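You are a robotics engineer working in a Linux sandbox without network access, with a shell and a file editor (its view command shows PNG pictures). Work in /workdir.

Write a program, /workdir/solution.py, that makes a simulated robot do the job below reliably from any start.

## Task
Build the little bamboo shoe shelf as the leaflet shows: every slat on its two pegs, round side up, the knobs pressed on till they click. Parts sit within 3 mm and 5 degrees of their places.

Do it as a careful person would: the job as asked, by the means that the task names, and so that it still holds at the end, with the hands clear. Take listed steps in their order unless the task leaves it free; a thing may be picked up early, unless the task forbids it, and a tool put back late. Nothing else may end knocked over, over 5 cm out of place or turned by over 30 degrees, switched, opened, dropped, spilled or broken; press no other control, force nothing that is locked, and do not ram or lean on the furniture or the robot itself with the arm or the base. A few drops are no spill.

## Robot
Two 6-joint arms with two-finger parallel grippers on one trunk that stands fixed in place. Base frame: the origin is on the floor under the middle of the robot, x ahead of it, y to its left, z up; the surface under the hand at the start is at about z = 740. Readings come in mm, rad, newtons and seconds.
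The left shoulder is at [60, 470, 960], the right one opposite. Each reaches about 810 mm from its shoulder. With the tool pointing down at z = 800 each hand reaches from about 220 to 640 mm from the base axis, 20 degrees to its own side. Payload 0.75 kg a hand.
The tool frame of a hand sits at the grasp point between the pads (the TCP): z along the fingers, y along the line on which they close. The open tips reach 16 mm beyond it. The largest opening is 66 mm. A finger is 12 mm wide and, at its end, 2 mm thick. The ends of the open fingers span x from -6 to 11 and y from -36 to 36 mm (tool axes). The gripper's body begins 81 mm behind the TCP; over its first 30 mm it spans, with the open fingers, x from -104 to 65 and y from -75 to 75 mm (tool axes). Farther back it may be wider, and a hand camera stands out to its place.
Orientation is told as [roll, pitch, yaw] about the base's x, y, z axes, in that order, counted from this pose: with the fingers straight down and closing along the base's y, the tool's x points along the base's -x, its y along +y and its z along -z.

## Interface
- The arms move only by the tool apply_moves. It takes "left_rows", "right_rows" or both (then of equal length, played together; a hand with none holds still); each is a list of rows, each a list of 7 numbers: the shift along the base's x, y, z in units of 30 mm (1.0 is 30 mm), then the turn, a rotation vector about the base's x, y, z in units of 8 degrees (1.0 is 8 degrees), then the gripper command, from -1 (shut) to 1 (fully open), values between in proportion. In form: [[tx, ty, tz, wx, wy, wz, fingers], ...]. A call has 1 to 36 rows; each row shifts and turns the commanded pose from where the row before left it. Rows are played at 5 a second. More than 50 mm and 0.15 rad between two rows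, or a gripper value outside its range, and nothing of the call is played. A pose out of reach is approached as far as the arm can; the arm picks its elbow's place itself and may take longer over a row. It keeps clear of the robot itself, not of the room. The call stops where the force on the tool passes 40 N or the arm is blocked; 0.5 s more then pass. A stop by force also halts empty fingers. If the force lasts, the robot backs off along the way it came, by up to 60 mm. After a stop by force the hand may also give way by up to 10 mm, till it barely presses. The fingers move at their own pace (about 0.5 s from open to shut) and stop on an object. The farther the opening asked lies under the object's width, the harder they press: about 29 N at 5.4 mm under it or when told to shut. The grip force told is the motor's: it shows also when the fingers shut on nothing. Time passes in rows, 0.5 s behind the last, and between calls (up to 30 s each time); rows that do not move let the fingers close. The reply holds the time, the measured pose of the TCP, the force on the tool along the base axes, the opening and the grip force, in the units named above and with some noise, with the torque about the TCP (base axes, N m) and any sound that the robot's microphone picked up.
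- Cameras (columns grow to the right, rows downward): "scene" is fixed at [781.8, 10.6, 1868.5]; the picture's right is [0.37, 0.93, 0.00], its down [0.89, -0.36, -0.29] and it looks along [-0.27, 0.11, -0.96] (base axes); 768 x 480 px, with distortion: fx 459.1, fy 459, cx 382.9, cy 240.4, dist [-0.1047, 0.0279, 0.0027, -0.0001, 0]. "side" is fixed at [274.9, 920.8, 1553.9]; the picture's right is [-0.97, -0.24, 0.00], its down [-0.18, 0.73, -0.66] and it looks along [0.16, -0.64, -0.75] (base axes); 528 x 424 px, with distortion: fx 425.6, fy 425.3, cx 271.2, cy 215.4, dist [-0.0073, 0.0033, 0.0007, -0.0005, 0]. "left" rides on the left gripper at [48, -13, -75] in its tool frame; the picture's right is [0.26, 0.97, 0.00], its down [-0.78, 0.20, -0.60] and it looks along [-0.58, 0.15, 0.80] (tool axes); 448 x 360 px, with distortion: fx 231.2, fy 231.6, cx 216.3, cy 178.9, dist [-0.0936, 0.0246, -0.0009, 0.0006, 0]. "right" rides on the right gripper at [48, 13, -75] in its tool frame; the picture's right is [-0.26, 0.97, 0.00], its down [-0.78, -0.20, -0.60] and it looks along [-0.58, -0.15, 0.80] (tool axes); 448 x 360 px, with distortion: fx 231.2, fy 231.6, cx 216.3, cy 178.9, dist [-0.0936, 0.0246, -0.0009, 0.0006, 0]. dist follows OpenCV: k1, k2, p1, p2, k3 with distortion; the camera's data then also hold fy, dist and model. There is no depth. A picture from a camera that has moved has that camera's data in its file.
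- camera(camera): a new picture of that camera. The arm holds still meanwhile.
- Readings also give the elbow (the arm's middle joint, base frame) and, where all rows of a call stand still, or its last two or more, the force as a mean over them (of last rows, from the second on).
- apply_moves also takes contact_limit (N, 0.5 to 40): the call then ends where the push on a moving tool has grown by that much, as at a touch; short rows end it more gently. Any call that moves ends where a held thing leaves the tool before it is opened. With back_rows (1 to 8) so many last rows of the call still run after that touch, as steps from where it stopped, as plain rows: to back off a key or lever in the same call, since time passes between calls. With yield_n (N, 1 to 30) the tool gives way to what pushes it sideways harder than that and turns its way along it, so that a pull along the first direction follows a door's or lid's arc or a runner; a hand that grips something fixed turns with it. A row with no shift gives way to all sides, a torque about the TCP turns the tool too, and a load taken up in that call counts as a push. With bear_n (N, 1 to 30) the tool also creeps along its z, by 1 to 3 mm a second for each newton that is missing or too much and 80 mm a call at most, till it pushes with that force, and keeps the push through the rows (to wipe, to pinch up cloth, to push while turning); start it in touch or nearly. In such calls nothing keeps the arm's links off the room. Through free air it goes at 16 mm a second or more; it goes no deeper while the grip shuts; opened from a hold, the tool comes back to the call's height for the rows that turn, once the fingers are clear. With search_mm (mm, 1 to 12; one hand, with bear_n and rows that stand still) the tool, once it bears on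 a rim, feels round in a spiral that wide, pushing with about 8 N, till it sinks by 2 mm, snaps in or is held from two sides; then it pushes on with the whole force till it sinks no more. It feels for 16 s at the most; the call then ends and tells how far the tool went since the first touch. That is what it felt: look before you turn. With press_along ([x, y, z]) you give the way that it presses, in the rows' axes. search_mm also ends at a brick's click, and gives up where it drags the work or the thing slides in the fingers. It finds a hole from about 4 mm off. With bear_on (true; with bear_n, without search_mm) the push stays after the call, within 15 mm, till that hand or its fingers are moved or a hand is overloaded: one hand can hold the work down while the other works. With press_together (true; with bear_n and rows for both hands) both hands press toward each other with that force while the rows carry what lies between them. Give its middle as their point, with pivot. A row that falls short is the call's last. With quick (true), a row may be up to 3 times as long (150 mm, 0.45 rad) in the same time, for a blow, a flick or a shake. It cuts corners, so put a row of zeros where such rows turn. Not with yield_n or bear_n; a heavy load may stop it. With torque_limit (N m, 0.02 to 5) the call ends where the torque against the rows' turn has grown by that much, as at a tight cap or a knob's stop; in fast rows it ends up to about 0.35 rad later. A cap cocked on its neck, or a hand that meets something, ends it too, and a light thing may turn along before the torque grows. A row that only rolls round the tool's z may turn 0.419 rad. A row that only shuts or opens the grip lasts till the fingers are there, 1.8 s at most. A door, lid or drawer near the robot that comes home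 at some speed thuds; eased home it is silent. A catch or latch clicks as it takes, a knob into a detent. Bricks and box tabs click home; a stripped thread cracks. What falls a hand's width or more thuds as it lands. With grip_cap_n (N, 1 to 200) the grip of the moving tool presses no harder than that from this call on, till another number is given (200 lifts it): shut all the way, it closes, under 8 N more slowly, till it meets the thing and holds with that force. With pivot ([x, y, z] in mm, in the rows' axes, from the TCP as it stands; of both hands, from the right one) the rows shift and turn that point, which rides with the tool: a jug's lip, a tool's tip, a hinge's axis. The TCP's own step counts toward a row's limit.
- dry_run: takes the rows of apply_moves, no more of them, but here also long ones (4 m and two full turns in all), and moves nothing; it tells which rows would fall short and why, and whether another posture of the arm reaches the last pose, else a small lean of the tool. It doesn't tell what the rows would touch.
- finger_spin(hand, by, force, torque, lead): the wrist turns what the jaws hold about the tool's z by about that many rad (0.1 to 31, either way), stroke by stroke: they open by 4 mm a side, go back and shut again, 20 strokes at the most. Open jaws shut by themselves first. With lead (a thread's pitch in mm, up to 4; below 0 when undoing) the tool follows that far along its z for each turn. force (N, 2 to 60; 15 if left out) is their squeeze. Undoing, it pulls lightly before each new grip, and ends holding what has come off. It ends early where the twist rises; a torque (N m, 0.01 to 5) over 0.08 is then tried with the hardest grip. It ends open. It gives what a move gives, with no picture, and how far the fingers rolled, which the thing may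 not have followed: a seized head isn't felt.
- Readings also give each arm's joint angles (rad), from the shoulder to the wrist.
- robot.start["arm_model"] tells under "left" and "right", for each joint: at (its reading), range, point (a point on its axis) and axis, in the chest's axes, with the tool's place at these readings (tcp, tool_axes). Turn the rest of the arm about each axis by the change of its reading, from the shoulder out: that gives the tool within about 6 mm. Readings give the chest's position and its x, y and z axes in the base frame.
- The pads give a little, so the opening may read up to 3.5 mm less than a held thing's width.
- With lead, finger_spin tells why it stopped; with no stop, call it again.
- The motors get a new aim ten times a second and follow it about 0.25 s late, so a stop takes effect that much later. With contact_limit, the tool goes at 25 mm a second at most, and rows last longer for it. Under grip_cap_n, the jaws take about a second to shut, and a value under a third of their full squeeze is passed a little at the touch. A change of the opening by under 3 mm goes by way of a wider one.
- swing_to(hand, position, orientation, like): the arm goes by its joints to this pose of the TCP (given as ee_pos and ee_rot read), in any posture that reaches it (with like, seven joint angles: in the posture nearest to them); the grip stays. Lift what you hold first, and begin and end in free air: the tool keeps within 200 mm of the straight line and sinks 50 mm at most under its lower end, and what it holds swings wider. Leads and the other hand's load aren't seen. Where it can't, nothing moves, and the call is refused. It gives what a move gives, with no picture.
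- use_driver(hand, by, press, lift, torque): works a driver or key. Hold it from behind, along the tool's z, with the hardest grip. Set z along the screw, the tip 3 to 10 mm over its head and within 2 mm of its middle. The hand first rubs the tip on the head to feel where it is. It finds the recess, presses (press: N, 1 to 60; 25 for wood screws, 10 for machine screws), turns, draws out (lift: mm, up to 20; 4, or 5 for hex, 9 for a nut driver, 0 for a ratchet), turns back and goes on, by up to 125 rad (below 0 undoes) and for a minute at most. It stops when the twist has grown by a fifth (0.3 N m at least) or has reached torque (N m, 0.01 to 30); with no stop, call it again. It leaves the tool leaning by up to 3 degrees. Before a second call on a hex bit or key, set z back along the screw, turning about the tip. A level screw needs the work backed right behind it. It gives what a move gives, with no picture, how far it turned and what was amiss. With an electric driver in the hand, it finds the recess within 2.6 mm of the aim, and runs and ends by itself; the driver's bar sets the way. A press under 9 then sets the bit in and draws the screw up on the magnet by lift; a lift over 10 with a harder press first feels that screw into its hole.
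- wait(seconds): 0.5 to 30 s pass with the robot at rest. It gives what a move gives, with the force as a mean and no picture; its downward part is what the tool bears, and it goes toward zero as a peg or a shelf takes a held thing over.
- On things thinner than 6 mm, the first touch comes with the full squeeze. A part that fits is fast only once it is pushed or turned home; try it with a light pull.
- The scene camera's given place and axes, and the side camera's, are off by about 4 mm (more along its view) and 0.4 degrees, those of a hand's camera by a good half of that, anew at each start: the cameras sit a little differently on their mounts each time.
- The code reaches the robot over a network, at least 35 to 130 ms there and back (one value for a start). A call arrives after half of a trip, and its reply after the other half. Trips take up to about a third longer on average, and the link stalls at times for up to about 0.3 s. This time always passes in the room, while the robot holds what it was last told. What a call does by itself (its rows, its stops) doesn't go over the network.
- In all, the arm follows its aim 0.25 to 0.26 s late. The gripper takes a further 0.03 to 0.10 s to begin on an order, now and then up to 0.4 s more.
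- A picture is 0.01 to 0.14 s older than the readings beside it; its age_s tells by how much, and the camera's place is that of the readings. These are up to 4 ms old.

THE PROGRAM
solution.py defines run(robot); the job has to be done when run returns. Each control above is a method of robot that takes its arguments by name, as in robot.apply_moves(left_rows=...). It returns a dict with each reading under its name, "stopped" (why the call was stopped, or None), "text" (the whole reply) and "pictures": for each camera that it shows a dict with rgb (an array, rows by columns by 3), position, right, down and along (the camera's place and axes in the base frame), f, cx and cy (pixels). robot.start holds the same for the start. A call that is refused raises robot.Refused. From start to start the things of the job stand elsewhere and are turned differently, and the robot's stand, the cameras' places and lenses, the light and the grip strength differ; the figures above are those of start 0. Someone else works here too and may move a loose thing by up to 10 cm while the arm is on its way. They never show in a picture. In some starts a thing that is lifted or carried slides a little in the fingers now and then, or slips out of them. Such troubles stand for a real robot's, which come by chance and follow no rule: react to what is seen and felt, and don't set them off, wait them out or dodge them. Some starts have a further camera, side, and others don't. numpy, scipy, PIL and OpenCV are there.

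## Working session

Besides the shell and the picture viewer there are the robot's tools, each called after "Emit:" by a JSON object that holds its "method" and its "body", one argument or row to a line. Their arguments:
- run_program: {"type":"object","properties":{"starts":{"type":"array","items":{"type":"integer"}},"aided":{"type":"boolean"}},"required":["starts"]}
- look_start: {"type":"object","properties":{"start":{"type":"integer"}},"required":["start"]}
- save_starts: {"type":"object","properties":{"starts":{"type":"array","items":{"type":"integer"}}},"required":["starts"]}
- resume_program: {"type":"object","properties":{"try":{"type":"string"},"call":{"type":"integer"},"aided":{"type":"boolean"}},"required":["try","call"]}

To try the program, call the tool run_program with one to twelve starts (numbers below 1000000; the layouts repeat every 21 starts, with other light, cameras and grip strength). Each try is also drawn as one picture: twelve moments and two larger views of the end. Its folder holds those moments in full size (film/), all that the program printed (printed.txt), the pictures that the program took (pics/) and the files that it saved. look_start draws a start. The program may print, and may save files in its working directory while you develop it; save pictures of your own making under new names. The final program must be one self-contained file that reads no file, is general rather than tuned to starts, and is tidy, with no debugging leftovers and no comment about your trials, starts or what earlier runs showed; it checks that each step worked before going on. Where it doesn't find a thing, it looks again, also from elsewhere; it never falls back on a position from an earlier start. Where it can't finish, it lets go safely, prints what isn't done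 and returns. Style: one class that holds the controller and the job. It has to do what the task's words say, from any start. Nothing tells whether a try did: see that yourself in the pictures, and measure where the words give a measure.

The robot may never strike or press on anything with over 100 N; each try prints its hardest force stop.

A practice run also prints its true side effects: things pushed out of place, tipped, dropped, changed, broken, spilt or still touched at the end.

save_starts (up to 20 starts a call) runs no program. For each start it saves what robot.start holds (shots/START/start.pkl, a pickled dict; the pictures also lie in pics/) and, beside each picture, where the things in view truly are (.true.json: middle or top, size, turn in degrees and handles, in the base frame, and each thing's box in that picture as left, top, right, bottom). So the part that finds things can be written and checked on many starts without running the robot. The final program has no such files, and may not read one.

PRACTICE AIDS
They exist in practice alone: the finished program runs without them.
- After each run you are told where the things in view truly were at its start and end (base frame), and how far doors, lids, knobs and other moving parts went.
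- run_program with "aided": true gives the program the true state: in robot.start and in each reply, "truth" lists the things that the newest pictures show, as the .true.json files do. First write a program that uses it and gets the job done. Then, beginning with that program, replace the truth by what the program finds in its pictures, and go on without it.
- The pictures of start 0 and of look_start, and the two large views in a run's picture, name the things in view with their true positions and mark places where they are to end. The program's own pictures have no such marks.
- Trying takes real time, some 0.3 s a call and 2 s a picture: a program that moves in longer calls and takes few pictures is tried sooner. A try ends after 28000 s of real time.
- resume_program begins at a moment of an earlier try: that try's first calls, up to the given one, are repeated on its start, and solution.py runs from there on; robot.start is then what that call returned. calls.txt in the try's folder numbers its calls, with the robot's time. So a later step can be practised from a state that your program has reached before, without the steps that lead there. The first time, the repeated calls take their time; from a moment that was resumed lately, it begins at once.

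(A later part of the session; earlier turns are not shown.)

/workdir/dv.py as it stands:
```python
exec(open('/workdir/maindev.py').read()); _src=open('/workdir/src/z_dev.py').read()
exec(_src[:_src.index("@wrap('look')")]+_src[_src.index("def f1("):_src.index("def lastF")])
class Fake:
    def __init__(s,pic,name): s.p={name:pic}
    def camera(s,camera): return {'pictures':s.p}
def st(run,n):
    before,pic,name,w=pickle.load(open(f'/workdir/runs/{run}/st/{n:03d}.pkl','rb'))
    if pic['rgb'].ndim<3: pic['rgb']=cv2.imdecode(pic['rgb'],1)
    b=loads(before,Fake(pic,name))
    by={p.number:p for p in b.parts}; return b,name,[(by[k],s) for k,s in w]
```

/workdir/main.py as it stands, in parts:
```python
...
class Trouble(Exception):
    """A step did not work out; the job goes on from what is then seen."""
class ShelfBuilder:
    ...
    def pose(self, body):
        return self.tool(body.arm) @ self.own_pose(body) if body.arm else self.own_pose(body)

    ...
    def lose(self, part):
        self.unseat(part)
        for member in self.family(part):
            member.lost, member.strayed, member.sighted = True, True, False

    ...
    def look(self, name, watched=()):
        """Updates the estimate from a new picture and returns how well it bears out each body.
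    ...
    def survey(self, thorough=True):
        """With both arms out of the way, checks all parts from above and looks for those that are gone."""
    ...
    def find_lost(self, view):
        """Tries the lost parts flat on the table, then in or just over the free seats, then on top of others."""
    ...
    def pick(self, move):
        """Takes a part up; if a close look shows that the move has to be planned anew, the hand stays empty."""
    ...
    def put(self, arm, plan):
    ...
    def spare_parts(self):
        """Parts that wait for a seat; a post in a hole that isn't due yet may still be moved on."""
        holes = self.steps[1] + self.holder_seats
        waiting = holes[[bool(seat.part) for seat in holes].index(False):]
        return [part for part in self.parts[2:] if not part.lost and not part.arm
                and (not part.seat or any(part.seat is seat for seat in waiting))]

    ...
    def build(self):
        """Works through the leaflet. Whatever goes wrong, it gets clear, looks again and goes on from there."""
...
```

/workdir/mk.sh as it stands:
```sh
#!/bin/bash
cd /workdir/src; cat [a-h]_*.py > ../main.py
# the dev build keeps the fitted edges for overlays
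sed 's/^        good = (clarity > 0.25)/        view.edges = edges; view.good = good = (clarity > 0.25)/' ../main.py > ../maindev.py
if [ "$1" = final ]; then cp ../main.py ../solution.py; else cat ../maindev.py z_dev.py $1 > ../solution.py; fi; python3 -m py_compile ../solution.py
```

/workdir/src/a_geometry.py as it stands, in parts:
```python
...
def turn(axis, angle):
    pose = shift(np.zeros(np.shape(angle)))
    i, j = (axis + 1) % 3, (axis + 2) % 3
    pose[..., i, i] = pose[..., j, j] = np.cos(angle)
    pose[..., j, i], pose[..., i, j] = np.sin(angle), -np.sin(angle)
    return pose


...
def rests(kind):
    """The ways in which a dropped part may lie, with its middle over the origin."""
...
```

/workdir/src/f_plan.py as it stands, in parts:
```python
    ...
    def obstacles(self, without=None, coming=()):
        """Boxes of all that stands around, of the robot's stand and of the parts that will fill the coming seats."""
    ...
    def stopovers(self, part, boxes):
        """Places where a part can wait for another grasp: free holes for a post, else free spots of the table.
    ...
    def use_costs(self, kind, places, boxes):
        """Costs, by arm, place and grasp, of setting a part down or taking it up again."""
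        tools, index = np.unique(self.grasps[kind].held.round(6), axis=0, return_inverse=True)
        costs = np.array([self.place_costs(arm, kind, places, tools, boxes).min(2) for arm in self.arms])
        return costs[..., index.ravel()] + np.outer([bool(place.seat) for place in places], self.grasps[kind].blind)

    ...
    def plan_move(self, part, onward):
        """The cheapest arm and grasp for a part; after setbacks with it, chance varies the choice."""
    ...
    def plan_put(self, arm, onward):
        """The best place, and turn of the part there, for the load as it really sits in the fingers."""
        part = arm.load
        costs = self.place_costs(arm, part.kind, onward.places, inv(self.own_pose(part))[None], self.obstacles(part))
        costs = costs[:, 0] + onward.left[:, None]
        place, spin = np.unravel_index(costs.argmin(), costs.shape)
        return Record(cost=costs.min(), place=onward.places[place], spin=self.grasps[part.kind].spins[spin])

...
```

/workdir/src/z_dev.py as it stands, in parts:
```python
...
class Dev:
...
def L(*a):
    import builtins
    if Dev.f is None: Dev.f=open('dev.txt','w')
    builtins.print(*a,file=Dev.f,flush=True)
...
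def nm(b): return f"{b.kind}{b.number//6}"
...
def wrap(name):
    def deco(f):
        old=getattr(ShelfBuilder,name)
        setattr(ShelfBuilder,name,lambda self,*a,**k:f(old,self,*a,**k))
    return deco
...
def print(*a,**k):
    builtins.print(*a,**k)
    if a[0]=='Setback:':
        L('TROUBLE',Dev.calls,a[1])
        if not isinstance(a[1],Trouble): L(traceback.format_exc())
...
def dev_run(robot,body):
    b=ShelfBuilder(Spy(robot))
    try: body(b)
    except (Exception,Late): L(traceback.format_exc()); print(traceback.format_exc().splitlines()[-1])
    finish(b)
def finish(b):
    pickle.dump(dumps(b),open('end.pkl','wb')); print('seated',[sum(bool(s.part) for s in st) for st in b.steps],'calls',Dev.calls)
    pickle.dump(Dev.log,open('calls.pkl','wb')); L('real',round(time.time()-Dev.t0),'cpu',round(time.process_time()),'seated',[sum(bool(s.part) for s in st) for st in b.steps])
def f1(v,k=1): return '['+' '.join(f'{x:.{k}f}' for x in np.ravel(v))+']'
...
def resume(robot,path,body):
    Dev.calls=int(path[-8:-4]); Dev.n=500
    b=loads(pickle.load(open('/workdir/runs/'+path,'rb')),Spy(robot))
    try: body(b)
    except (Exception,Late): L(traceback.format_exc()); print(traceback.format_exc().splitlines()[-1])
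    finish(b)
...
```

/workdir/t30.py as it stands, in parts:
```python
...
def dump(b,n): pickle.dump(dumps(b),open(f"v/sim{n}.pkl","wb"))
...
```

```bash
cd /workdir && cat > src/x7.py <<'E'
ShelfBuilder.due_step=lambda self: next((s for s in self.steps[1:4] if sum(not q.part for q in s)>(2 if s[0].kind=='knob' else 0)),None)
@wrap('prepare')
def _(old,self,spare): return old(self,[p for p in spare if p.kind=='rail'])
def relocate(b,parts,R,pref=lambda pose:0):
    for _ in range(3):
        moves=[]
        for p in parts:
            s=p.strayed; p.strayed=True; boxes=b.obstacles(p); P=[q for q in b.stopovers(p,boxes) if not q.seat and q.cost<1.5]; p.strayed=s
            if p.kind=='post': P=[Record(seat=None,pose=q.pose@inv(rests('post')[0])@R,cost=0) for q in P]
            else: P=[Record(seat=None,pose=q.pose@turn(Z,b.random.random()*6.3)@R,cost=0) for q in P if q.pose[0,3]>300]
            left=np.array([pref(q.pose) for q in P]); use=b.use_costs(p.kind,P,boxes)
            moves.append(b.plan_move(p,Record(places=P,left=left,once_held=(use+left[:,None]).min(1))))
        m=min(moves,key=lambda m:m.cost)
        if np.isinf(m.cost): raise Trouble('scenario impossible')
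        b.current=m.part; b.pick(m)
        if m.arm.load:
            pl=b.plan_put(m.arm,m.onward)
            if np.isinf(pl.cost): raise Trouble('scenario put impossible')
            b.put(m.arm,pl); return m.part
Dev.done=[]
@wrap('advance')
def _(old,b,step):
    k=step[0].kind; n=sum(bool(s.part) for s in step); sp=[p for p in b.spare_parts() if p.kind==k]
    if k=='post' and n==3 and k not in Dev.done:
        Dev.done.append(k); p=relocate(b,sp,rests('post')[1],lambda P:(700-P[0,3])/30+6*abs(P[1,2])); L('SCENARIO',nm(p),f1(b.pose(p)[:3,2:].T,2)); b.lose(p); b.survey()
    if k=='knob' and (k,n) not in Dev.done:
        Dev.done.append((k,n)); p=relocate(b,sp,rests('knob')[1]); Dev.knob=p; relocate(b,[p],rests('knob')[13]); L('SCENARIO',nm(p),f1(b.pose(p)[:3,2:].T,2)); b.lose(p); b.survey()
    return old(b,step)
@wrap('spare_parts')
def _(old,b):
    k=getattr(Dev,'knob',None); return [p for p in old(b) if p.kind!='knob' or k is None or k.seat or p is k]
MOST_SETBACKS=6; Dev.limit=1000
def body(b): b.build(); b.finish()
def run(robot): dev_run(robot,body)
E
./mk.sh x7.py
```

```text
(no output)
```

Emit:
{"method": "run_program", "body": {
  "starts": [102,105,109,114]
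}}

```text
start 102: the program ran to its end; ended at 776 s after 353 calls; force stops 0; side effects: none; picture: runs/028_start102/film.png
truly, at the start (base frame, mm): shelf frame middle [440.0, 135.0, 763.0], turned -90.0 degrees; bamboo slat middle [383.0, 338.0, 744.0], turned -82.0 degrees; bamboo slat middle [325.0, -66.0, 744.0], turned -92.0 degrees; bamboo slat middle [339.0, 400.0, 744.0], turned -97.0 degrees; bamboo slat middle [363.0, -108.0, 744.0], turned -90.0 degrees; bamboo slat middle [320.0, 487.0, 744.0], turned 106.0 degrees; bamboo slat middle [415.0, -163.0, 744.0], turned -95.0 degrees; bamboo slat middle [604.0, 468.0, 744.0], turned 14.0 degrees; bamboo slat middle [445.0, -238.0, 744.0], turned -93.0 degrees; bamboo slat middle [332.0, 570.0, 744.0], turned -89.0 degrees; bamboo slat middle [475.0, -298.0, 744.0], turned -88.0 degrees; top rail middle [288.0, 134.0, 755.0], turned -88.0 degrees; top rail middle [583.0, 135.0, 755.0], turned -90.0 degrees; bamboo post middle [520.0, 524.0, 829.0], turned -90.0 degrees; bamboo post middle [520.0, 468.0, 829.0], turned -90.0 degrees; bamboo post middle [520.0, 412.0, 829.0], turned -90.0 degrees
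truly, at the end (base frame, mm): shelf frame middle [440.0, 135.0, 763.0], turned -90.0 degrees; bamboo slat middle [383.0, 338.0, 744.0], turned -82.0 degrees; bamboo slat middle [325.0, -66.0, 744.0], turned -92.0 degrees; bamboo slat middle [339.0, 400.0, 744.0], turned -97.0 degrees; bamboo slat middle [363.0, -108.0, 744.0], turned -90.0 degrees; bamboo slat middle [320.0, 487.0, 744.0], turned 106.0 degrees; bamboo slat middle [415.0, -163.0, 744.0], turned -95.0 degrees; bamboo slat middle [604.0, 468.0, 744.0], turned 14.0 degrees; bamboo slat middle [445.0, -238.0, 744.0], turned -93.0 degrees; bamboo slat middle [332.0, 570.0, 744.0], turned -89.0 degrees; bamboo slat middle [475.0, -298.0, 744.0], turned -88.0 degrees; top rail middle [372.0, 136.0, 901.0], turned -90.0 degrees; top rail middle [508.0, 135.0, 901.0], turned -90.0 degrees; bamboo post middle [372.0, 280.0, 840.0], turned -2.0 degrees; bamboo post middle [508.0, 280.0, 840.0], turned -90.0 degrees; bamboo post middle [371.0, -10.0, 840.0], turned -150.0 degrees
Not done: 5 of the 5 lower slats.
Not done: 2 of the 4 knobs.
Not done: 5 of the 5 upper slats.
The shelf is built.
seated [0, 4, 2, 2, 0] calls 353

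start 105: the program ran to its end; ended at 702 s after 324 calls; force stops 0; side effects: none; picture: runs/028_start105/film.png
truly, at the start (base frame, mm): shelf frame middle [436.0, 130.0, 763.0], turned -93.0 degrees; bamboo slat middle [347.0, 336.0, 744.0], turned -90.0 degrees; bamboo slat middle [361.0, -69.0, 744.0], turned -90.0 degrees; bamboo slat middle [343.0, 394.0, 744.0], turned -90.0 degrees; bamboo slat middle [412.0, -116.0, 744.0], turned -95.0 degrees; bamboo slat middle [363.0, 438.0, 744.0], turned -93.0 degrees; bamboo slat middle [336.0, -183.0, 744.0], turned -94.0 degrees; bamboo slat middle [358.0, 511.0, 744.0], turned -85.0 degrees; bamboo slat middle [672.0, -222.0, 744.0], turned 43.0 degrees; bamboo slat middle [352.0, 590.0, 744.0], turned 80.0 degrees; bamboo slat middle [473.0, -290.0, 744.0], turned -84.0 degrees; top rail middle [300.0, 139.0, 755.0], turned -88.0 degrees; top rail middle [594.0, 300.0, 755.0], turned 91.0 degrees; bamboo post middle [513.0, 549.0, 829.0], turned -92.0 degrees; bamboo post middle [510.0, 493.0, 829.0], turned -92.0 degrees; bamboo post middle [508.0, 437.0, 829.0], turned -92.0 degrees
truly, at the end (base frame, mm): shelf frame middle [436.0, 130.0, 763.0], turned -93.0 degrees; bamboo slat middle [347.0, 336.0, 744.0], turned -90.0 degrees; bamboo slat middle [361.0, -69.0, 744.0], turned -90.0 degrees; bamboo slat middle [343.0, 394.0, 744.0], turned -90.0 degrees; bamboo slat middle [412.0, -116.0, 744.0], turned -95.0 degrees; bamboo slat middle [363.0, 438.0, 744.0], turned -93.0 degrees; bamboo slat middle [336.0, -183.0, 744.0], turned -94.0 degrees; bamboo slat middle [358.0, 511.0, 744.0], turned -85.0 degrees; bamboo slat middle [672.0, -222.0, 744.0], turned 43.0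 degrees; bamboo slat middle [352.0, 590.0, 744.0], turned 80.0 degrees; bamboo slat middle [473.0, -290.0, 744.0], turned -84.0 degrees; top rail middle [505.0, 127.0, 901.0], turned -93.0 degrees; top rail middle [368.0, 133.0, 901.0], turned 87.0 degrees; bamboo post middle [375.0, 278.0, 840.0], turned 11.0 degrees; bamboo post middle [511.0, 271.0, 840.0], turned -93.0 degrees; bamboo post middle [361.0, -12.0, 840.0], turned -151.0 degrees
Not done: 5 of the 5 lower slats.
Not done: 2 of the 4 knobs.
Not done: 5 of the 5 upper slats.
The shelf is built.
seated [0, 4, 2, 2, 0] calls 324

start 109: the program ran to its end; ended at 764 s after 355 calls; force stops 0; side effects: none; picture: runs/028_start109/film.png
truly, at the start (base frame, mm): shelf frame middle [490.0, 131.0, 763.0], turned -94.0 degrees; bamboo slat middle [391.0, 341.0, 744.0], turned -98.0 degrees; bamboo slat middle [373.0, -80.0, 744.0], turned -93.0 degrees; bamboo slat middle [409.0, 392.0, 744.0], turned -90.0 degrees; bamboo slat middle [439.0, -132.0, 744.0], turned -90.0 degrees; bamboo slat middle [368.0, 444.0, 744.0], turned -94.0 degrees; bamboo slat middle [423.0, -172.0, 744.0], turned -89.0 degrees; bamboo slat middle [369.0, 538.0, 744.0], turned -73.0 degrees; bamboo slat middle [502.0, -222.0, 744.0], turned -87.0 degrees; bamboo slat middle [697.0, 476.0, 744.0], turned -21.0 degrees; bamboo slat middle [420.0, -273.0, 744.0], turned -93.0 degrees; top rail middle [341.0, 127.0, 755.0], turned -91.0 degrees; top rail middle [640.0, 136.0, 755.0], turned -90.0 degrees; bamboo post middle [547.0, 542.0, 829.0], turned -83.0 degrees; bamboo post middle [553.0, 486.0, 829.0], turned -83.0 degrees; bamboo post middle [560.0, 430.0, 829.0], turned -83.0 degrees
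truly, at the end (base frame, mm): shelf frame middle [490.0, 131.0, 763.0], turned -94.0 degrees; bamboo slat middle [391.0, 341.0, 744.0], turned -98.0 degrees; bamboo slat middle [373.0, -80.0, 744.0], turned -93.0 degrees; bamboo slat middle [409.0, 392.0, 744.0], turned -90.0 degrees; bamboo slat middle [439.0, -132.0, 744.0], turned -90.0 degrees; bamboo slat middle [368.0, 444.0, 744.0], turned -94.0 degrees; bamboo slat middle [423.0, -172.0, 744.0], turned -89.0 degrees; bamboo slat middle [369.0, 538.0, 744.0], turned -73.0 degrees; bamboo slat middle [502.0, -222.0, 744.0], turned -87.0 degrees; bamboo slat middle [697.0, 476.0, 744.0], turned -21.0 degrees; bamboo slat middle [420.0, -273.0, 744.0], turned -93.0 degrees; top rail middle [558.0, 127.0, 901.0], turned -93.0 degrees; top rail middle [422.0, 137.0, 901.0], turned 86.0 degrees; bamboo post middle [431.0, 281.0, 840.0], turned -13.0 degrees; bamboo post middle [567.0, 272.0, 840.0], turned -93.0 degrees; bamboo post middle [412.0, -9.0, 840.0], turned -155.0 degrees
Not done: 5 of the 5 lower slats.
Not done: 2 of the 4 knobs.
Not done: 5 of the 5 upper slats.
The shelf is built.
seated [0, 4, 2, 2, 0] calls 355

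start 114: the program ran to its end; ended at 724 s after 341 calls; force stops 0; side effects: none; picture: runs/028_start114/film.png
truly, at the start (base frame, mm): shelf frame middle [430.0, 188.0, 763.0], turned -92.0 degrees; bamboo slat middle [360.0, 390.0, 744.0], turned -87.0 degrees; bamboo slat middle [400.0, -12.0, 744.0], turned -89.0 degrees; bamboo slat middle [354.0, 442.0, 744.0], turned -84.0 degrees; bamboo slat middle [373.0, -66.0, 744.0], turned -90.0 degrees; bamboo slat middle [723.0, 489.0, 744.0], turned -12.0 degrees; bamboo slat middle [325.0, -134.0, 744.0], turned -93.0 degrees; bamboo slat middle [335.0, 555.0, 744.0], turned -90.0 degrees; bamboo slat middle [343.0, -190.0, 744.0], turned -92.0 degrees; bamboo slat middle [350.0, 614.0, 744.0], turned -101.0 degrees; bamboo slat middle [371.0, -252.0, 744.0], turned -87.0 degrees; top rail middle [283.0, 172.0, 755.0], turned -90.0 degrees; top rail middle [595.0, 219.0, 755.0], turned -87.0 degrees; bamboo post middle [498.0, 593.0, 829.0], turned -87.0 degrees; bamboo post middle [501.0, 537.0, 829.0], turned -87.0 degrees; bamboo post middle [504.0, 481.0, 829.0], turned -87.0 degrees
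truly, at the end (base frame, mm): shelf frame middle [430.0, 188.0, 763.0], turned -92.0 degrees; bamboo slat middle [360.0, 390.0, 744.0], turned -87.0 degrees; bamboo slat middle [400.0, -12.0, 744.0], turned -89.0 degrees; bamboo slat middle [354.0, 442.0, 744.0], turned -84.0 degrees; bamboo slat middle [373.0, -66.0, 744.0], turned -90.0 degrees; bamboo slat middle [723.0, 489.0, 744.0], turned -12.0 degrees; bamboo slat middle [325.0, -134.0, 744.0], turned -93.0 degrees; bamboo slat middle [335.0, 555.0, 744.0], turned -90.0 degrees; bamboo slat middle [343.0, -190.0, 744.0], turned -92.0 degrees; bamboo slat middle [350.0, 614.0, 744.0], turned -101.0 degrees; bamboo slat middle [371.0, -252.0, 744.0], turned -87.0 degrees; top rail middle [499.0, 184.0, 901.0], turned 88.0 degrees; top rail middle [362.0, 190.0, 901.0], turned -92.0 degrees; bamboo post middle [368.0, 336.0, 840.0], turned -25.0 degrees; bamboo post middle [504.0, 330.0, 840.0], turned -92.0 degrees; bamboo post middle [356.0, 45.0, 840.0], turned -92.0 degrees
Not done: 5 of the 5 lower slats.
Not done: 2 of the 4 knobs.
Not done: 5 of the 5 upper slats.
The shelf is built.
seated [0, 4, 2, 2, 0] calls 341
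```

```bash
cd /workdir; for r in runs/028_start*; do echo $r; grep -E 'PICK|PUT|TROUBLE|SURVEY|!!|SCEN|Error' $r/dev.txt | grep -v 'PICK.*rail\|PUT.*rail\|SURVEY.*\[\]$' | tail -n +7 | cut -c1-112; done
```

```text
runs/028_start102
PICK c102 post28 at [522 527 747] left cost 15.7 tcp [11 0 118] tilt -46 skew 0 rough 0 aside 0.0 t248
PUT c113 post28 table[450 562 -90] cost 14.3
SCENARIO post28 [-0.00 -1.00 0.00 451.00 562.31 751.88]
SURVEY 124 [('post28', '[450 563 752 -90 90]')]
PICK c124 post28 at [450 563 752] left cost 1.8 tcp [11 0 118] tilt -46 skew 0 rough 0 aside 0.0 t299
PUT c132 post28 frame[-68 145 18] cost 0.0
PICK c210 knob42 at [276 -180 740] right cost 1.6 tcp [10 0 17] tilt -36 skew 0 rough 0 aside 0.0 t502
PUT c221 knob42 table[591 -249 159] cost 0.0
PICK c230 knob42 at [591 -247 752] right cost 6.7 tcp [13 0 13] tilt -74 skew 0 rough 0 aside 0.0 t538
PUT c240 knob42 table[615 -313 125] cost 0.0
SCENARIO knob42 [-0.46 0.67 -0.58 614.53 -311.82 760.84]
SURVEY 252 [('knob42', '[609 -306 740 0 0]')]
PICK c252 knob42 at [609 -306 740] right cost 0.2 tcp [6 0 21] tilt -12 skew 0 rough 0 aside 0.0 t579
PICK c255 knob42 at [615 -312 760] right cost 6.7 tcp [13 0 13] tilt -74 skew 0 rough 0 aside 0.0 t590
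PUT c264 knob42 frame[68 -145 166] cost 0.0
  !! 275 {'heard': 'snap'}
PICK c279 knob43 at [519 -108 740] right cost 1.6 tcp [10 0 17] tilt -36 skew 0 rough 0 aside 0.0 t646
PUT c290 knob43 table[649 -268 -142] cost 0.0
PICK c299 knob43 at [652 -269 752] right cost 6.7 tcp [13 0 13] tilt -74 skew 0 rough 0 aside 0.0 t687
PUT c308 knob43 table[608 -175 152] cost 0.0
SCENARIO knob43 [-0.73 0.36 -0.58 609.57 -172.73 760.82]
SURVEY 320 [('rail29', '[508 136 886 -0 0]'), ('knob42', '[506 -10 906 0 0]'), ('knob43', '[603 -170 740 0 0]')]
PICK c320 knob43 at [603 -170 740] right cost 0.7 tcp [8 0 19] tilt -24 skew 0 rough 0 aside 0.0 t725
PICK c323 knob43 at [609 -172 760] right cost 6.7 tcp [13 0 13] tilt -74 skew 0 rough 0 aside 0.0 t736
PUT c335 knob43 frame[-68 -145 166] cost 0.0
  !! 346 {'heard': 'snap'}
runs/028_start105
PICK c98 post28 at [511 546 747] left cost 9.9 tcp [12 0 116] tilt -56 skew 0 rough 0 aside 0.0 t242
PUT c106 post28 table[649 343 90] cost 7.9
SCENARIO post28 [-0.05 1.00 -0.00 656.69 344.03 751.81]
SURVEY 117 [('post28', '[657 341 752 93 90]')]
PICK c117 post28 at [657 341 752] left cost 2.1 tcp [12 0 116] tilt -56 skew 0 rough 0 aside 0.0 t286
PUT c125 post28 frame[-68 145 18] cost 0.0
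PICK c191 knob41 at [308 -268 740] right cost 1.6 tcp [10 0 17] tilt -36 skew 0 rough 0 aside 0.0 t469
PUT c200 knob41 table[522 -69 -108] cost 0.0
PICK c209 knob41 at [523 -68 752] right cost 9.0 tcp [13 0 13] tilt -74 skew 0 rough 0 aside 0.0 t502
PUT c218 knob41 table[628 -260 -179] cost 0.0
SCENARIO knob41 [-0.81 0.01 -0.58 630.43 -260.14 760.90]
SURVEY 230 [('knob41', '[621 -262 740 0 0]')]
PICK c230 knob41 at [621 -262 740] right cost 0.3 tcp [6 0 21] tilt -12 skew 0 rough 0 aside 0.0 t544
PICK c233 knob41 at [631 -260 760] right cost 6.7 tcp [13 0 13] tilt -74 skew 0 rough 0 aside 0.0 t554
PUT c242 knob41 frame[68 -145 166] cost 0.0
  !! 253 {'heard': 'snap'}
PICK c257 knob44 at [457 -233 740] right cost 1.6 tcp [10 0 17] tilt -36 skew 0 rough 0 aside 0.0 t610
PUT c266 knob44 table[573 -324 -111] cost 0.3
PICK c275 knob44 at [575 -324 752] right cost 6.7 tcp [13 0 13] tilt -74 skew 0 rough 0 aside 0.0 t644
PUT c283 knob44 table[524 -72 -120] cost 0.0
SCENARIO knob44 [-0.40 -0.71 -0.58 524.60 -72.59 760.82]
SURVEY 295 [('knob44', '[521 -80 740 0 0]')]
PICK c295 knob44 at [521 -80 740] right cost 0.6 tcp [6 0 21] tilt -12 skew 0 rough 0 aside 0.0 t680
PICK c298 knob44 at [525 -73 759] right cost 6.7 tcp [13 0 13] tilt -74 skew 0 rough 0 aside 0.0 t692
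PUT c307 knob44 frame[-68 -145 166] cost 0.0
  !! 317 {'heard': 'snap'}
runs/028_start109
PICK c113 post28 at [547 547 748] left cost 10.8 tcp [12 0 116] tilt -56 skew 0 rough 0 aside 0.0 t259
PUT c123 post28 table[627 373 90] cost 9.1
SCENARIO post28 [-0.01 1.00 0.00 626.49 372.76 751.87]
SURVEY 134 [('post28', '[627 373 752 91 90]')]
PICK c134 post28 at [627 373 752] left cost 2.8 tcp [12 0 116] tilt -56 skew 0 rough 0 aside 0.0 t310
PUT c142 post28 frame[-68 145 18] cost 0.0
PICK c216 knob41 at [568 -92 740] right cost 1.6 tcp [10 0 17] tilt -36 skew 0 rough 0 aside 0.0 t490
PUT c229 knob41 table[648 -218 165] cost 0.3
PICK c239 knob41 at [648 -217 752] right cost 6.7 tcp [13 0 13] tilt -74 skew 0 rough 0 aside 0.0 t535
PUT c249 knob41 table[612 -418 124] cost 0.0
SCENARIO knob41 [-0.46 0.67 -0.58 613.97 -415.63 760.85]
SURVEY 261 [('knob41', '[610 -409 740 0 0]')]
PICK c261 knob41 at [610 -409 740] right cost 0.6 tcp [6 0 21] tilt -12 skew 0 rough 0 aside 0.0 t571
PICK c263 knob41 at [615 -415 760] right cost 6.7 tcp [13 0 13] tilt -74 skew 0 rough 0 aside 0.0 t581
PUT c272 knob41 frame[68 -145 166] cost 0.0
  !! 282 {'heard': 'snap'}
PICK c286 knob42 at [638 -319 740] right cost 1.6 tcp [10 0 17] tilt -36 skew 0 rough 0 aside 0.0 t635
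PUT c296 knob42 table[581 -361 113] cost 0.0
PICK c305 knob42 at [584 -360 752] right cost 6.7 tcp [13 0 13] tilt -74 skew 0 rough 0 aside 0.0 t675
PUT c314 knob42 table[614 -404 -144] cost 0.0
SCENARIO knob42 [-0.71 -0.39 -0.58 615.63 -407.62 760.90]
SURVEY 326 [('knob42', '[611 -414 740 0 0]')]
PICK c326 knob42 at [611 -414 740] right cost 0.6 tcp [6 0 21] tilt -12 skew 0 rough 0 aside 0.0 t715
PICK c328 knob42 at [616 -408 761] right cost 6.7 tcp [13 0 13] tilt -74 skew 0 rough 0 aside 0.0 t724
PUT c338 knob42 frame[-68 -145 166] cost 0.0
  !! 348 {'heard': 'snap'}
runs/028_start114
PICK c107 post28 at [493 602 747] left cost 10.5 tcp [12 0 116] tilt -56 skew 0 rough 0 aside 0.0 t249
PUT c116 post28 table[638 403 90] cost 8.4
SCENARIO post28 [-0.01 1.00 -0.00 637.66 403.40 751.76]
SURVEY 127 [('post28', '[637 403 752 90 90]')]
PICK c127 post28 at [637 403 752] left cost 2.3 tcp [12 0 116] tilt -56 skew 0 rough 0 aside 0.0 t294
PUT c135 post28 frame[-68 145 18] cost 0.0
PICK c206 knob41 at [541 -39 740] right cost 1.6 tcp [10 0 17] tilt -36 skew 0 rough 0 aside 0.0 t473
PUT c215 knob41 table[510 -144 161] cost 0.0
PICK c224 knob41 at [510 -143 752] right cost 6.7 tcp [13 0 13] tilt -74 skew 0 rough 0 aside 0.0 t509
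PUT c234 knob41 table[578 -97 170] cost 0.0
SCENARIO knob41 [-0.80 0.13 -0.58 578.83 -95.76 760.87]
SURVEY 246 [('knob41', '[570 -96 740 -0 0]')]
PICK c246 knob41 at [570 -96 740] right cost 0.7 tcp [8 0 19] tilt -24 skew 0 rough 0 aside 0.0 t547
PICK c249 knob41 at [578 -95 760] right cost 6.7 tcp [13 0 13] tilt -74 skew 0 rough 0 aside 0.0 t557
PUT c258 knob41 frame[68 -145 166] cost 0.0
  !! 267 {'heard': 'snap'}
PICK c271 knob44 at [546 -253 740] right cost 1.6 tcp [10 0 17] tilt -36 skew 0 rough 0 aside 0.0 t607
PUT c283 knob44 table[586 -389 128] cost 0.0
PICK c292 knob44 at [586 -391 752] right cost 6.7 tcp [13 0 13] tilt -74 skew 0 rough 0 aside 0.0 t646
PUT c300 knob44 table[578 -96 173] cost 0.0
SCENARIO knob44 [-0.81 0.10 -0.58 579.11 -95.69 760.87]
SURVEY 312 [('knob44', '[570 -97 740 -0 0]')]
PICK c312 knob44 at [570 -97 740] right cost 0.7 tcp [8 0 19] tilt -24 skew 0 rough 0 aside 0.0 t684
PICK c315 knob44 at [579 -95 760] right cost 6.7 tcp [13 0 13] tilt -74 skew 0 rough 0 aside 0.0 t695
PUT c324 knob44 frame[-68 -145 166] cost 0.0
  !! 334 {'heard': 'snap'}
```

```bash
cd /workdir && python3 -c "
import pickle
pickle.dump(pickle.load(open('runs/027_start103/st/097.pkl','rb'))[0],open('runs/027_start103/r0307.pkl','wb'))" && sed -n '305,310p' runs/027_start103/calls.txt | cut -c1-120; cat > src/x8.py <<'E'
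ShelfBuilder.due_step=lambda self: next((s for s in self.steps[:2] if not all(q.part for q in s)),None)
MOST_SETBACKS=4; Dev.limit=400
def body(b): b.survey(); b.build(); b.finish()
def run(robot): resume(robot,'027_start103/r0307.pkl',body)
E
./mk.sh x8.py
```

```text
305 625.5 s apply_moves
306 627.7 s apply_moves
307 633.9 s apply_moves
308 634.0 s camera
309 635.4 s camera
310 636.7 s camera
```

Emit:
{"method": "resume_program", "body": {
  "try": "027_start103",
  "call": 307
}}

```text
start 103: the program ran to its end; ended at 634 s after 0 calls; force stops 0; side effects: none; picture: runs/029_start103/film.png
truly, at the start (base frame, mm): shelf frame middle [451.0, 43.0, 763.0], turned -92.0 degrees; bamboo slat middle [374.0, 235.0, 744.0], turned -90.0 degrees; bamboo slat middle [326.0, -158.0, 744.0], turned 95.0 degrees; bamboo slat middle [319.0, 287.0, 744.0], turned -95.0 degrees; bamboo slat middle [591.0, -254.0, 744.0], turned 24.0 degrees; bamboo slat middle [357.0, 347.0, 744.0], turned -92.0 degrees; bamboo slat middle [328.0, -248.0, 744.0], turned 114.0 degrees; bamboo slat middle [406.0, 405.0, 744.0], turned -88.0 degrees; bamboo slat middle [414.0, -334.0, 744.0], turned -93.0 degrees; bamboo slat middle [328.0, 479.0, 744.0], turned -88.0 degrees; bamboo slat middle [382.0, -388.0, 744.0], turned -96.0 degrees; top rail middle [295.0, 45.0, 755.0], turned -82.0 degrees; top rail middle [584.0, 27.0, 755.0], turned -89.0 degrees; bamboo post middle [570.0, 422.0, 829.0], turned -99.0 degrees; bamboo post middle [562.0, 366.0, 829.0], turned -99.0 degrees; bamboo post middle [553.0, 311.0, 829.0], turned -99.0 degrees
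truly, at the end (base frame, mm): shelf frame middle [451.0, 42.0, 763.0], turned -92.0 degrees; bamboo slat middle [453.0, 92.0, 780.0], turned -92.0 degrees; bamboo slat middle [450.0, -7.0, 780.0], turned 89.0 degrees; bamboo slat middle [319.0, 287.0, 744.0], turned -95.0 degrees; bamboo slat middle [591.0, -254.0, 744.0], turned 24.0 degrees; bamboo slat middle [454.0, 142.0, 780.0], turned -91.0 degrees; bamboo slat middle [448.0, -58.0, 780.0], turned 88.0 degrees; bamboo slat middle [406.0, 405.0, 744.0], turned -88.0 degrees; bamboo slat middle [452.0, 43.0, 780.0], turned -91.0 degrees; bamboo slat middle [328.0, 479.0, 744.0], turned -88.0 degrees; bamboo slat middle [382.0, -388.0, 744.0], turned -96.0 degrees; top rail middle [295.0, 45.0, 755.0], turned -82.0 degrees; top rail middle [454.0, 37.0, 800.0], turned -91.0 degrees; bamboo post middle [693.0, 405.0, 752.0], turned -98.0 degrees; bamboo post middle [523.0, 186.0, 840.0], turned -91.0 degrees; bamboo post middle [380.0, -101.0, 840.0], turned 164.0 degrees
<run_path>.Late
seated [5, 3, 0, 0, 0] calls 307
```

```bash
cd /workdir; r=$(ls -d runs/029*); echo $r; grep -E 'PICK|PUT|TROUBLE|SURVEY|!!|SEAT|Error|look#' $r/dev.txt | cut -c1-130 | head -50; cat > t117.py <<'E'
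exec(open('/workdir/dv.py').read())
for n in (141,143,145,147,149):
    b,name,w=st('027_start111',n); v=b.look(name,w); b.find_lost(v); p=b.parts[-1]; print(n,name,len(b.phantoms),nm(p),p.lost,f1(b.pose(p)[:3,3]))
E
OMP_NUM_THREADS=1 python3 t117.py
```

```text
runs/029_start103
141 scene 1 knob44 False [467.9 772.0 740.0]
143 scene 2 knob44 False [372.9 224.7 903.8]
145 scene 3 knob44 True [845.7 766.0 742.8]
147 scene 4 knob44 True [414.4 70.0 740.0]
149 scene 5 knob44 True [475.3 169.8 740.0]
```

```bash
cd /workdir && cat > src/x8.py <<'E'
ShelfBuilder.due_step=lambda self: next((s for s in self.steps[:2] if not all(q.part for q in s)),None)
MOST_SETBACKS=4
@wrap('take_picture')
def _(old,self,name):
    if Dev.calls>400: raise Late
    return old(self,name)
def body(b): b.survey(); b.build(); b.finish()
def run(robot): resume(robot,'027_start103/r0307.pkl',body)
E
./mk.sh x8.py
```

```text
(no output)
```

Emit:
{"method": "resume_program", "body": {
  "try": "027_start103",
  "call": 307
}}

```text
start 103: the program ran to its end; ended at 726 s after 46 calls; force stops 0; side effects: none; picture: runs/030_start103/film.png
truly, at the start (base frame, mm): shelf frame middle [451.0, 43.0, 763.0], turned -92.0 degrees; bamboo slat middle [374.0, 235.0, 744.0], turned -90.0 degrees; bamboo slat middle [326.0, -158.0, 744.0], turned 95.0 degrees; bamboo slat middle [319.0, 287.0, 744.0], turned -95.0 degrees; bamboo slat middle [591.0, -254.0, 744.0], turned 24.0 degrees; bamboo slat middle [357.0, 347.0, 744.0], turned -92.0 degrees; bamboo slat middle [328.0, -248.0, 744.0], turned 114.0 degrees; bamboo slat middle [406.0, 405.0, 744.0], turned -88.0 degrees; bamboo slat middle [414.0, -334.0, 744.0], turned -93.0 degrees; bamboo slat middle [328.0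, 479.0, 744.0], turned -88.0 degrees; bamboo slat middle [382.0, -388.0, 744.0], turned -96.0 degrees; top rail middle [295.0, 45.0, 755.0], turned -82.0 degrees; top rail middle [584.0, 27.0, 755.0], turned -89.0 degrees; bamboo post middle [570.0, 422.0, 829.0], turned -99.0 degrees; bamboo post middle [562.0, 366.0, 829.0], turned -99.0 degrees; bamboo post middle [553.0, 311.0, 829.0], turned -99.0 degrees
truly, at the end (base frame, mm): shelf frame middle [451.0, 42.0, 763.0], turned -92.0 degrees; bamboo slat middle [453.0, 92.0, 780.0], turned -92.0 degrees; bamboo slat middle [450.0, -7.0, 780.0], turned 89.0 degrees; bamboo slat middle [319.0, 287.0, 744.0], turned -95.0 degrees; bamboo slat middle [591.0, -254.0, 744.0], turned 24.0 degrees; bamboo slat middle [454.0, 142.0, 780.0], turned -91.0 degrees; bamboo slat middle [448.0, -58.0, 780.0], turned 88.0 degrees; bamboo slat middle [406.0, 405.0, 744.0], turned -88.0 degrees; bamboo slat middle [452.0, 43.0, 780.0], turned -91.0 degrees; bamboo slat middle [328.0, 479.0, 744.0], turned -88.0 degrees; bamboo slat middle [382.0, -388.0, 744.0], turned -96.0 degrees; top rail middle [295.0, 45.0, 755.0], turned -82.0 degrees; top rail middle [454.0, 37.0, 800.0], turned -91.0 degrees; bamboo post middle [387.0, 188.0, 840.0], turned -167.0 degrees; bamboo post middle [523.0, 186.0, 840.0], turned -91.0 degrees; bamboo post middle [380.0, -101.0, 840.0], turned 164.0 degrees
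Not done: 2 of the 2 top rails.
Not done: 4 of the 4 knobs.
Not done: 5 of the 5 upper slats.
The shelf is built.
seated [5, 4, 0, 0, 0] calls 353
```

```bash
cd /workdir; r=$(ls -d runs/030*); echo $r; grep -E 'PICK|PUT|TROUBLE|SURVEY|!!|SEAT|Error|look#' $r/dev.txt | cut -c1-130 | head -40; ./mk.sh final; diff final_025.py solution.py | grep '^>' | cut -c3-; awk 'length>120' solution.py | wc -l
```

```text
runs/030_start103
  look#501 c308 scene agree 0.95 n21  0.2s
SURVEY 308 [('post28', '[609 421 752 -8 90]')]
PICK c308 post28 at [609 421 752] left cost 17.5 tcp [-13 0 51] tilt 102 skew 0 rough 0 aside 0.0 t9
  look#502 c311 left agree 0.68 n4 post28:0.65/0.47/188 1.0s
  look#503 c313 left agree 0.60 n4 post28:0.58/0.49/190 1.1s
  look#504 c318 left agree 1.00 n3 post28:0.68/0.51/182 0.5s
PUT c318 post28 table[463 340 180] cost 6.9
  look#505 c320 left agree 0.98 n7 post28:0.72/0.56/183 0.5s
   SEAT off [1.3 -1.1 1.3] F[5 -1 8]
  look#506 c327 left agree 0.93 n7 post28:0.82/0.64/187 0.5s
PICK c327 post28 at [463 331 752] left cost 3.7 tcp [12 0 116] tilt -56 skew 0 rough 0 aside 0.0 t66
  look#507 c330 left agree 0.96 n8 post28:0.88/0.76/184 0.1s
  look#508 c332 left agree 0.95 n8 post28:0.86/0.71/186 0.1s
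  look#509 c336 left agree 0.92 n8 post28:0.81/0.68/172 finger-13:0.52/0.50/46 0.1s
PUT c336 post28 frame[-68 145 18] cost 0.0
  look#510 c338 left agree 0.91 n15 frame23:0.99/0.87/113 post28:0.82/0.68/137 0.6s
  look#511 c340 left agree 0.92 n15 frame23:0.99/0.83/113 post28:0.80/0.67/139 0.7s
  look#512 c342 left agree 0.90 n15 frame23:0.99/0.86/109 post28:0.82/0.70/135 0.2s
   SEAT off [0.8 -0.3 0.4] F[-0 -2 4]
  look#513 c347 left agree 0.89 n13 frame23:0.95/0.82/123 post28:0.86/0.72/132 0.2s
  look#514 c350 left agree 0.93 n17 post28:0.80/0.64/110 0.6s
  look#515 c353 scene agree 0.94 n22 post28:0.50/0.41/30 0.2s
SURVEY 353 []
        + mix([112], (-74, -66, -56), asides=(-5.5, 5.5)) + mix((50, 72), (-114, -90, 90, 102, 114, 124)),
        + mix([19], (49, 51, 53, 55)) + mix([12], (-58, -24, 0, 24), asides=(-5.5, 5.5))
        + mix([13], (-104, -88, -74, 90, 104)),
        on_side, on_chamfer = shift(z=11.73) @ turn(Y, np.pi / 2), shift(z=13.9) @ turn(Y, 125.75 * DEG)
        return [shift()] + [turn(Z, yaw * DEG) @ toppled @ shift(z=-12)
                            for toppled in (on_side, on_chamfer) for yaw in range(0, 360, 30)]
LONG_AXIS = {"slat": X, "rail": Y}
            for tries in self.searches(body):
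                if body.number in support and support[body.number].score < 0.68:
                    cov, support = self.seek_again(view, body, spread, tries, prior, cov, support)
    @staticmethod
    def searches(body):
        """Rounds of tries (slide, sag, widen): all around a body, and lower down if it is held; then along a long
        part, whose sides match wherever its ends are."""
        yield [(0, 0, widen) for widen in (0, 0.4, 1)] + ([(0, 4, 0), (0, 8, 0)] if body.arm else [(0, 0, 1.5)])
        if body.kind in LONG_AXIS and not body.seat:
            yield [(way * k * PEG_PITCH / 4, 0, 0) for k in range(1, 3 if body.arm else 9) for way in (1, -1)]

    def seek_again(self, view, body, spread, tries, prior, cov, support):
        """Seeks one body more widely; the farther off it is found, the better it has to match."""
        mean, home, before = self.mean, body.home, self.cov
        points, self.cov = apply(self.own_pose(body), body.shape.balls[:, :3]), cov.copy()
        best = Record(score=support[body.number].score, mean=mean, home=home)
        for slide, sag, widen in tries:
            if slide:
                body.home = shift(*slide * self.own_pose(body)[:3, LONG_AXIS[body.kind]]) @ home
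            margin = min(0.06 + moved / 50, 0.2)
            if new and new.share > (0.75 if slide else 0.5) and new.score > max(0.45, best.score + margin):
                best = Record(score=new.score - margin + 0.01, mean=self.mean, home=body.home)
        self.mean, body.home, self.cov = best.mean, best.home, before
        if best.mean is mean:
    def ruled_out(self, part, pose):
        """How often a part that seemed to have this pose was given up."""
        return sum(norm(gap(pose, phantom) * doubt(1, roll=30)) < 12
                   for kind, phantom in self.phantoms if kind == part.kind)

    def plausible(self, part, pose, afresh):
        """Whether a part could be there: not inside another nor, unless judged afresh, where it was ruled out."""
        if self.ruled_out(part, pose) and not afresh:
    def try_poses(self, view, part, poses, spread=ON_TABLE, least=0.0, afresh=False):
        for pose in [pose for pose in poses if self.plausible(part, pose, afresh)]:
                suspect = echo >= 0.5 or self.ruled_out(part, fitted[0]) > 1
                if merit > best.merit and (not suspect or self.plausible(part, fitted[0], afresh)):
        A rail may also lie on the lower slats, and a fallen post or knob on its side.
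        holes = [self.place_at(seat) for seat in self.steps[1] + self.holder_seats
                 if seat.kind == part.kind and not seat.part][1:]
        if part.kind == "post" and not part.strayed:
            return holes
        yaws = {"slat": range(-90, 90, 15), "rail": range(-90, 90, 5), "post": range(90, 271, 30), "knob": [0]}
        for yaw in yaws[part.kind]:
            poses = flat(x, y, yaw * DEG) @ rests(part.kind)[0]
        if part.kind == "knob" and part.strayed:
            places += [Record(seat=None, pose=place.pose @ turn(Z, 2.4 * k) @ rests("knob")[1], cost=place.cost + 4)
                       for k, place in enumerate(places)]
        return holes + places
        poses = [pose, *spot @ rests(part.kind)]
        return self.try_poses(view, part, poses, doubt(3, up=1, roll=0.02, yaw=0.15), least=0.45, afresh=True)
        """Takes a part up; if a close look shows that the move has to be planned anew, the hand stays empty."""
        planned = self.pose(part)
        change = inv(planned) @ self.pose(part)
        if change[Z, Z] < 0.9 or norm(change[:3, 3]) > 20:
            error = min((gap(pose, place.pose @ spin) for spin in self.grasps[part.kind].spins), key=norm)
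            self.set_pose(part, nudge(place.pose, error * doubt(1, up=0, yaw=1)), ON_TABLE * [0.4, 0.4, 1, 1, 1, 0.6])
0
```

```bash
cd /workdir && cp solution.py final_031.py && cmp solution.py main.py && grep -c -E 'pickle|open\(|truth|Dev\b' solution.py; tail -n 5 solution.py
```

```text
0

def run(robot):
    builder = ShelfBuilder(robot)
    builder.build()
    builder.finish()
```

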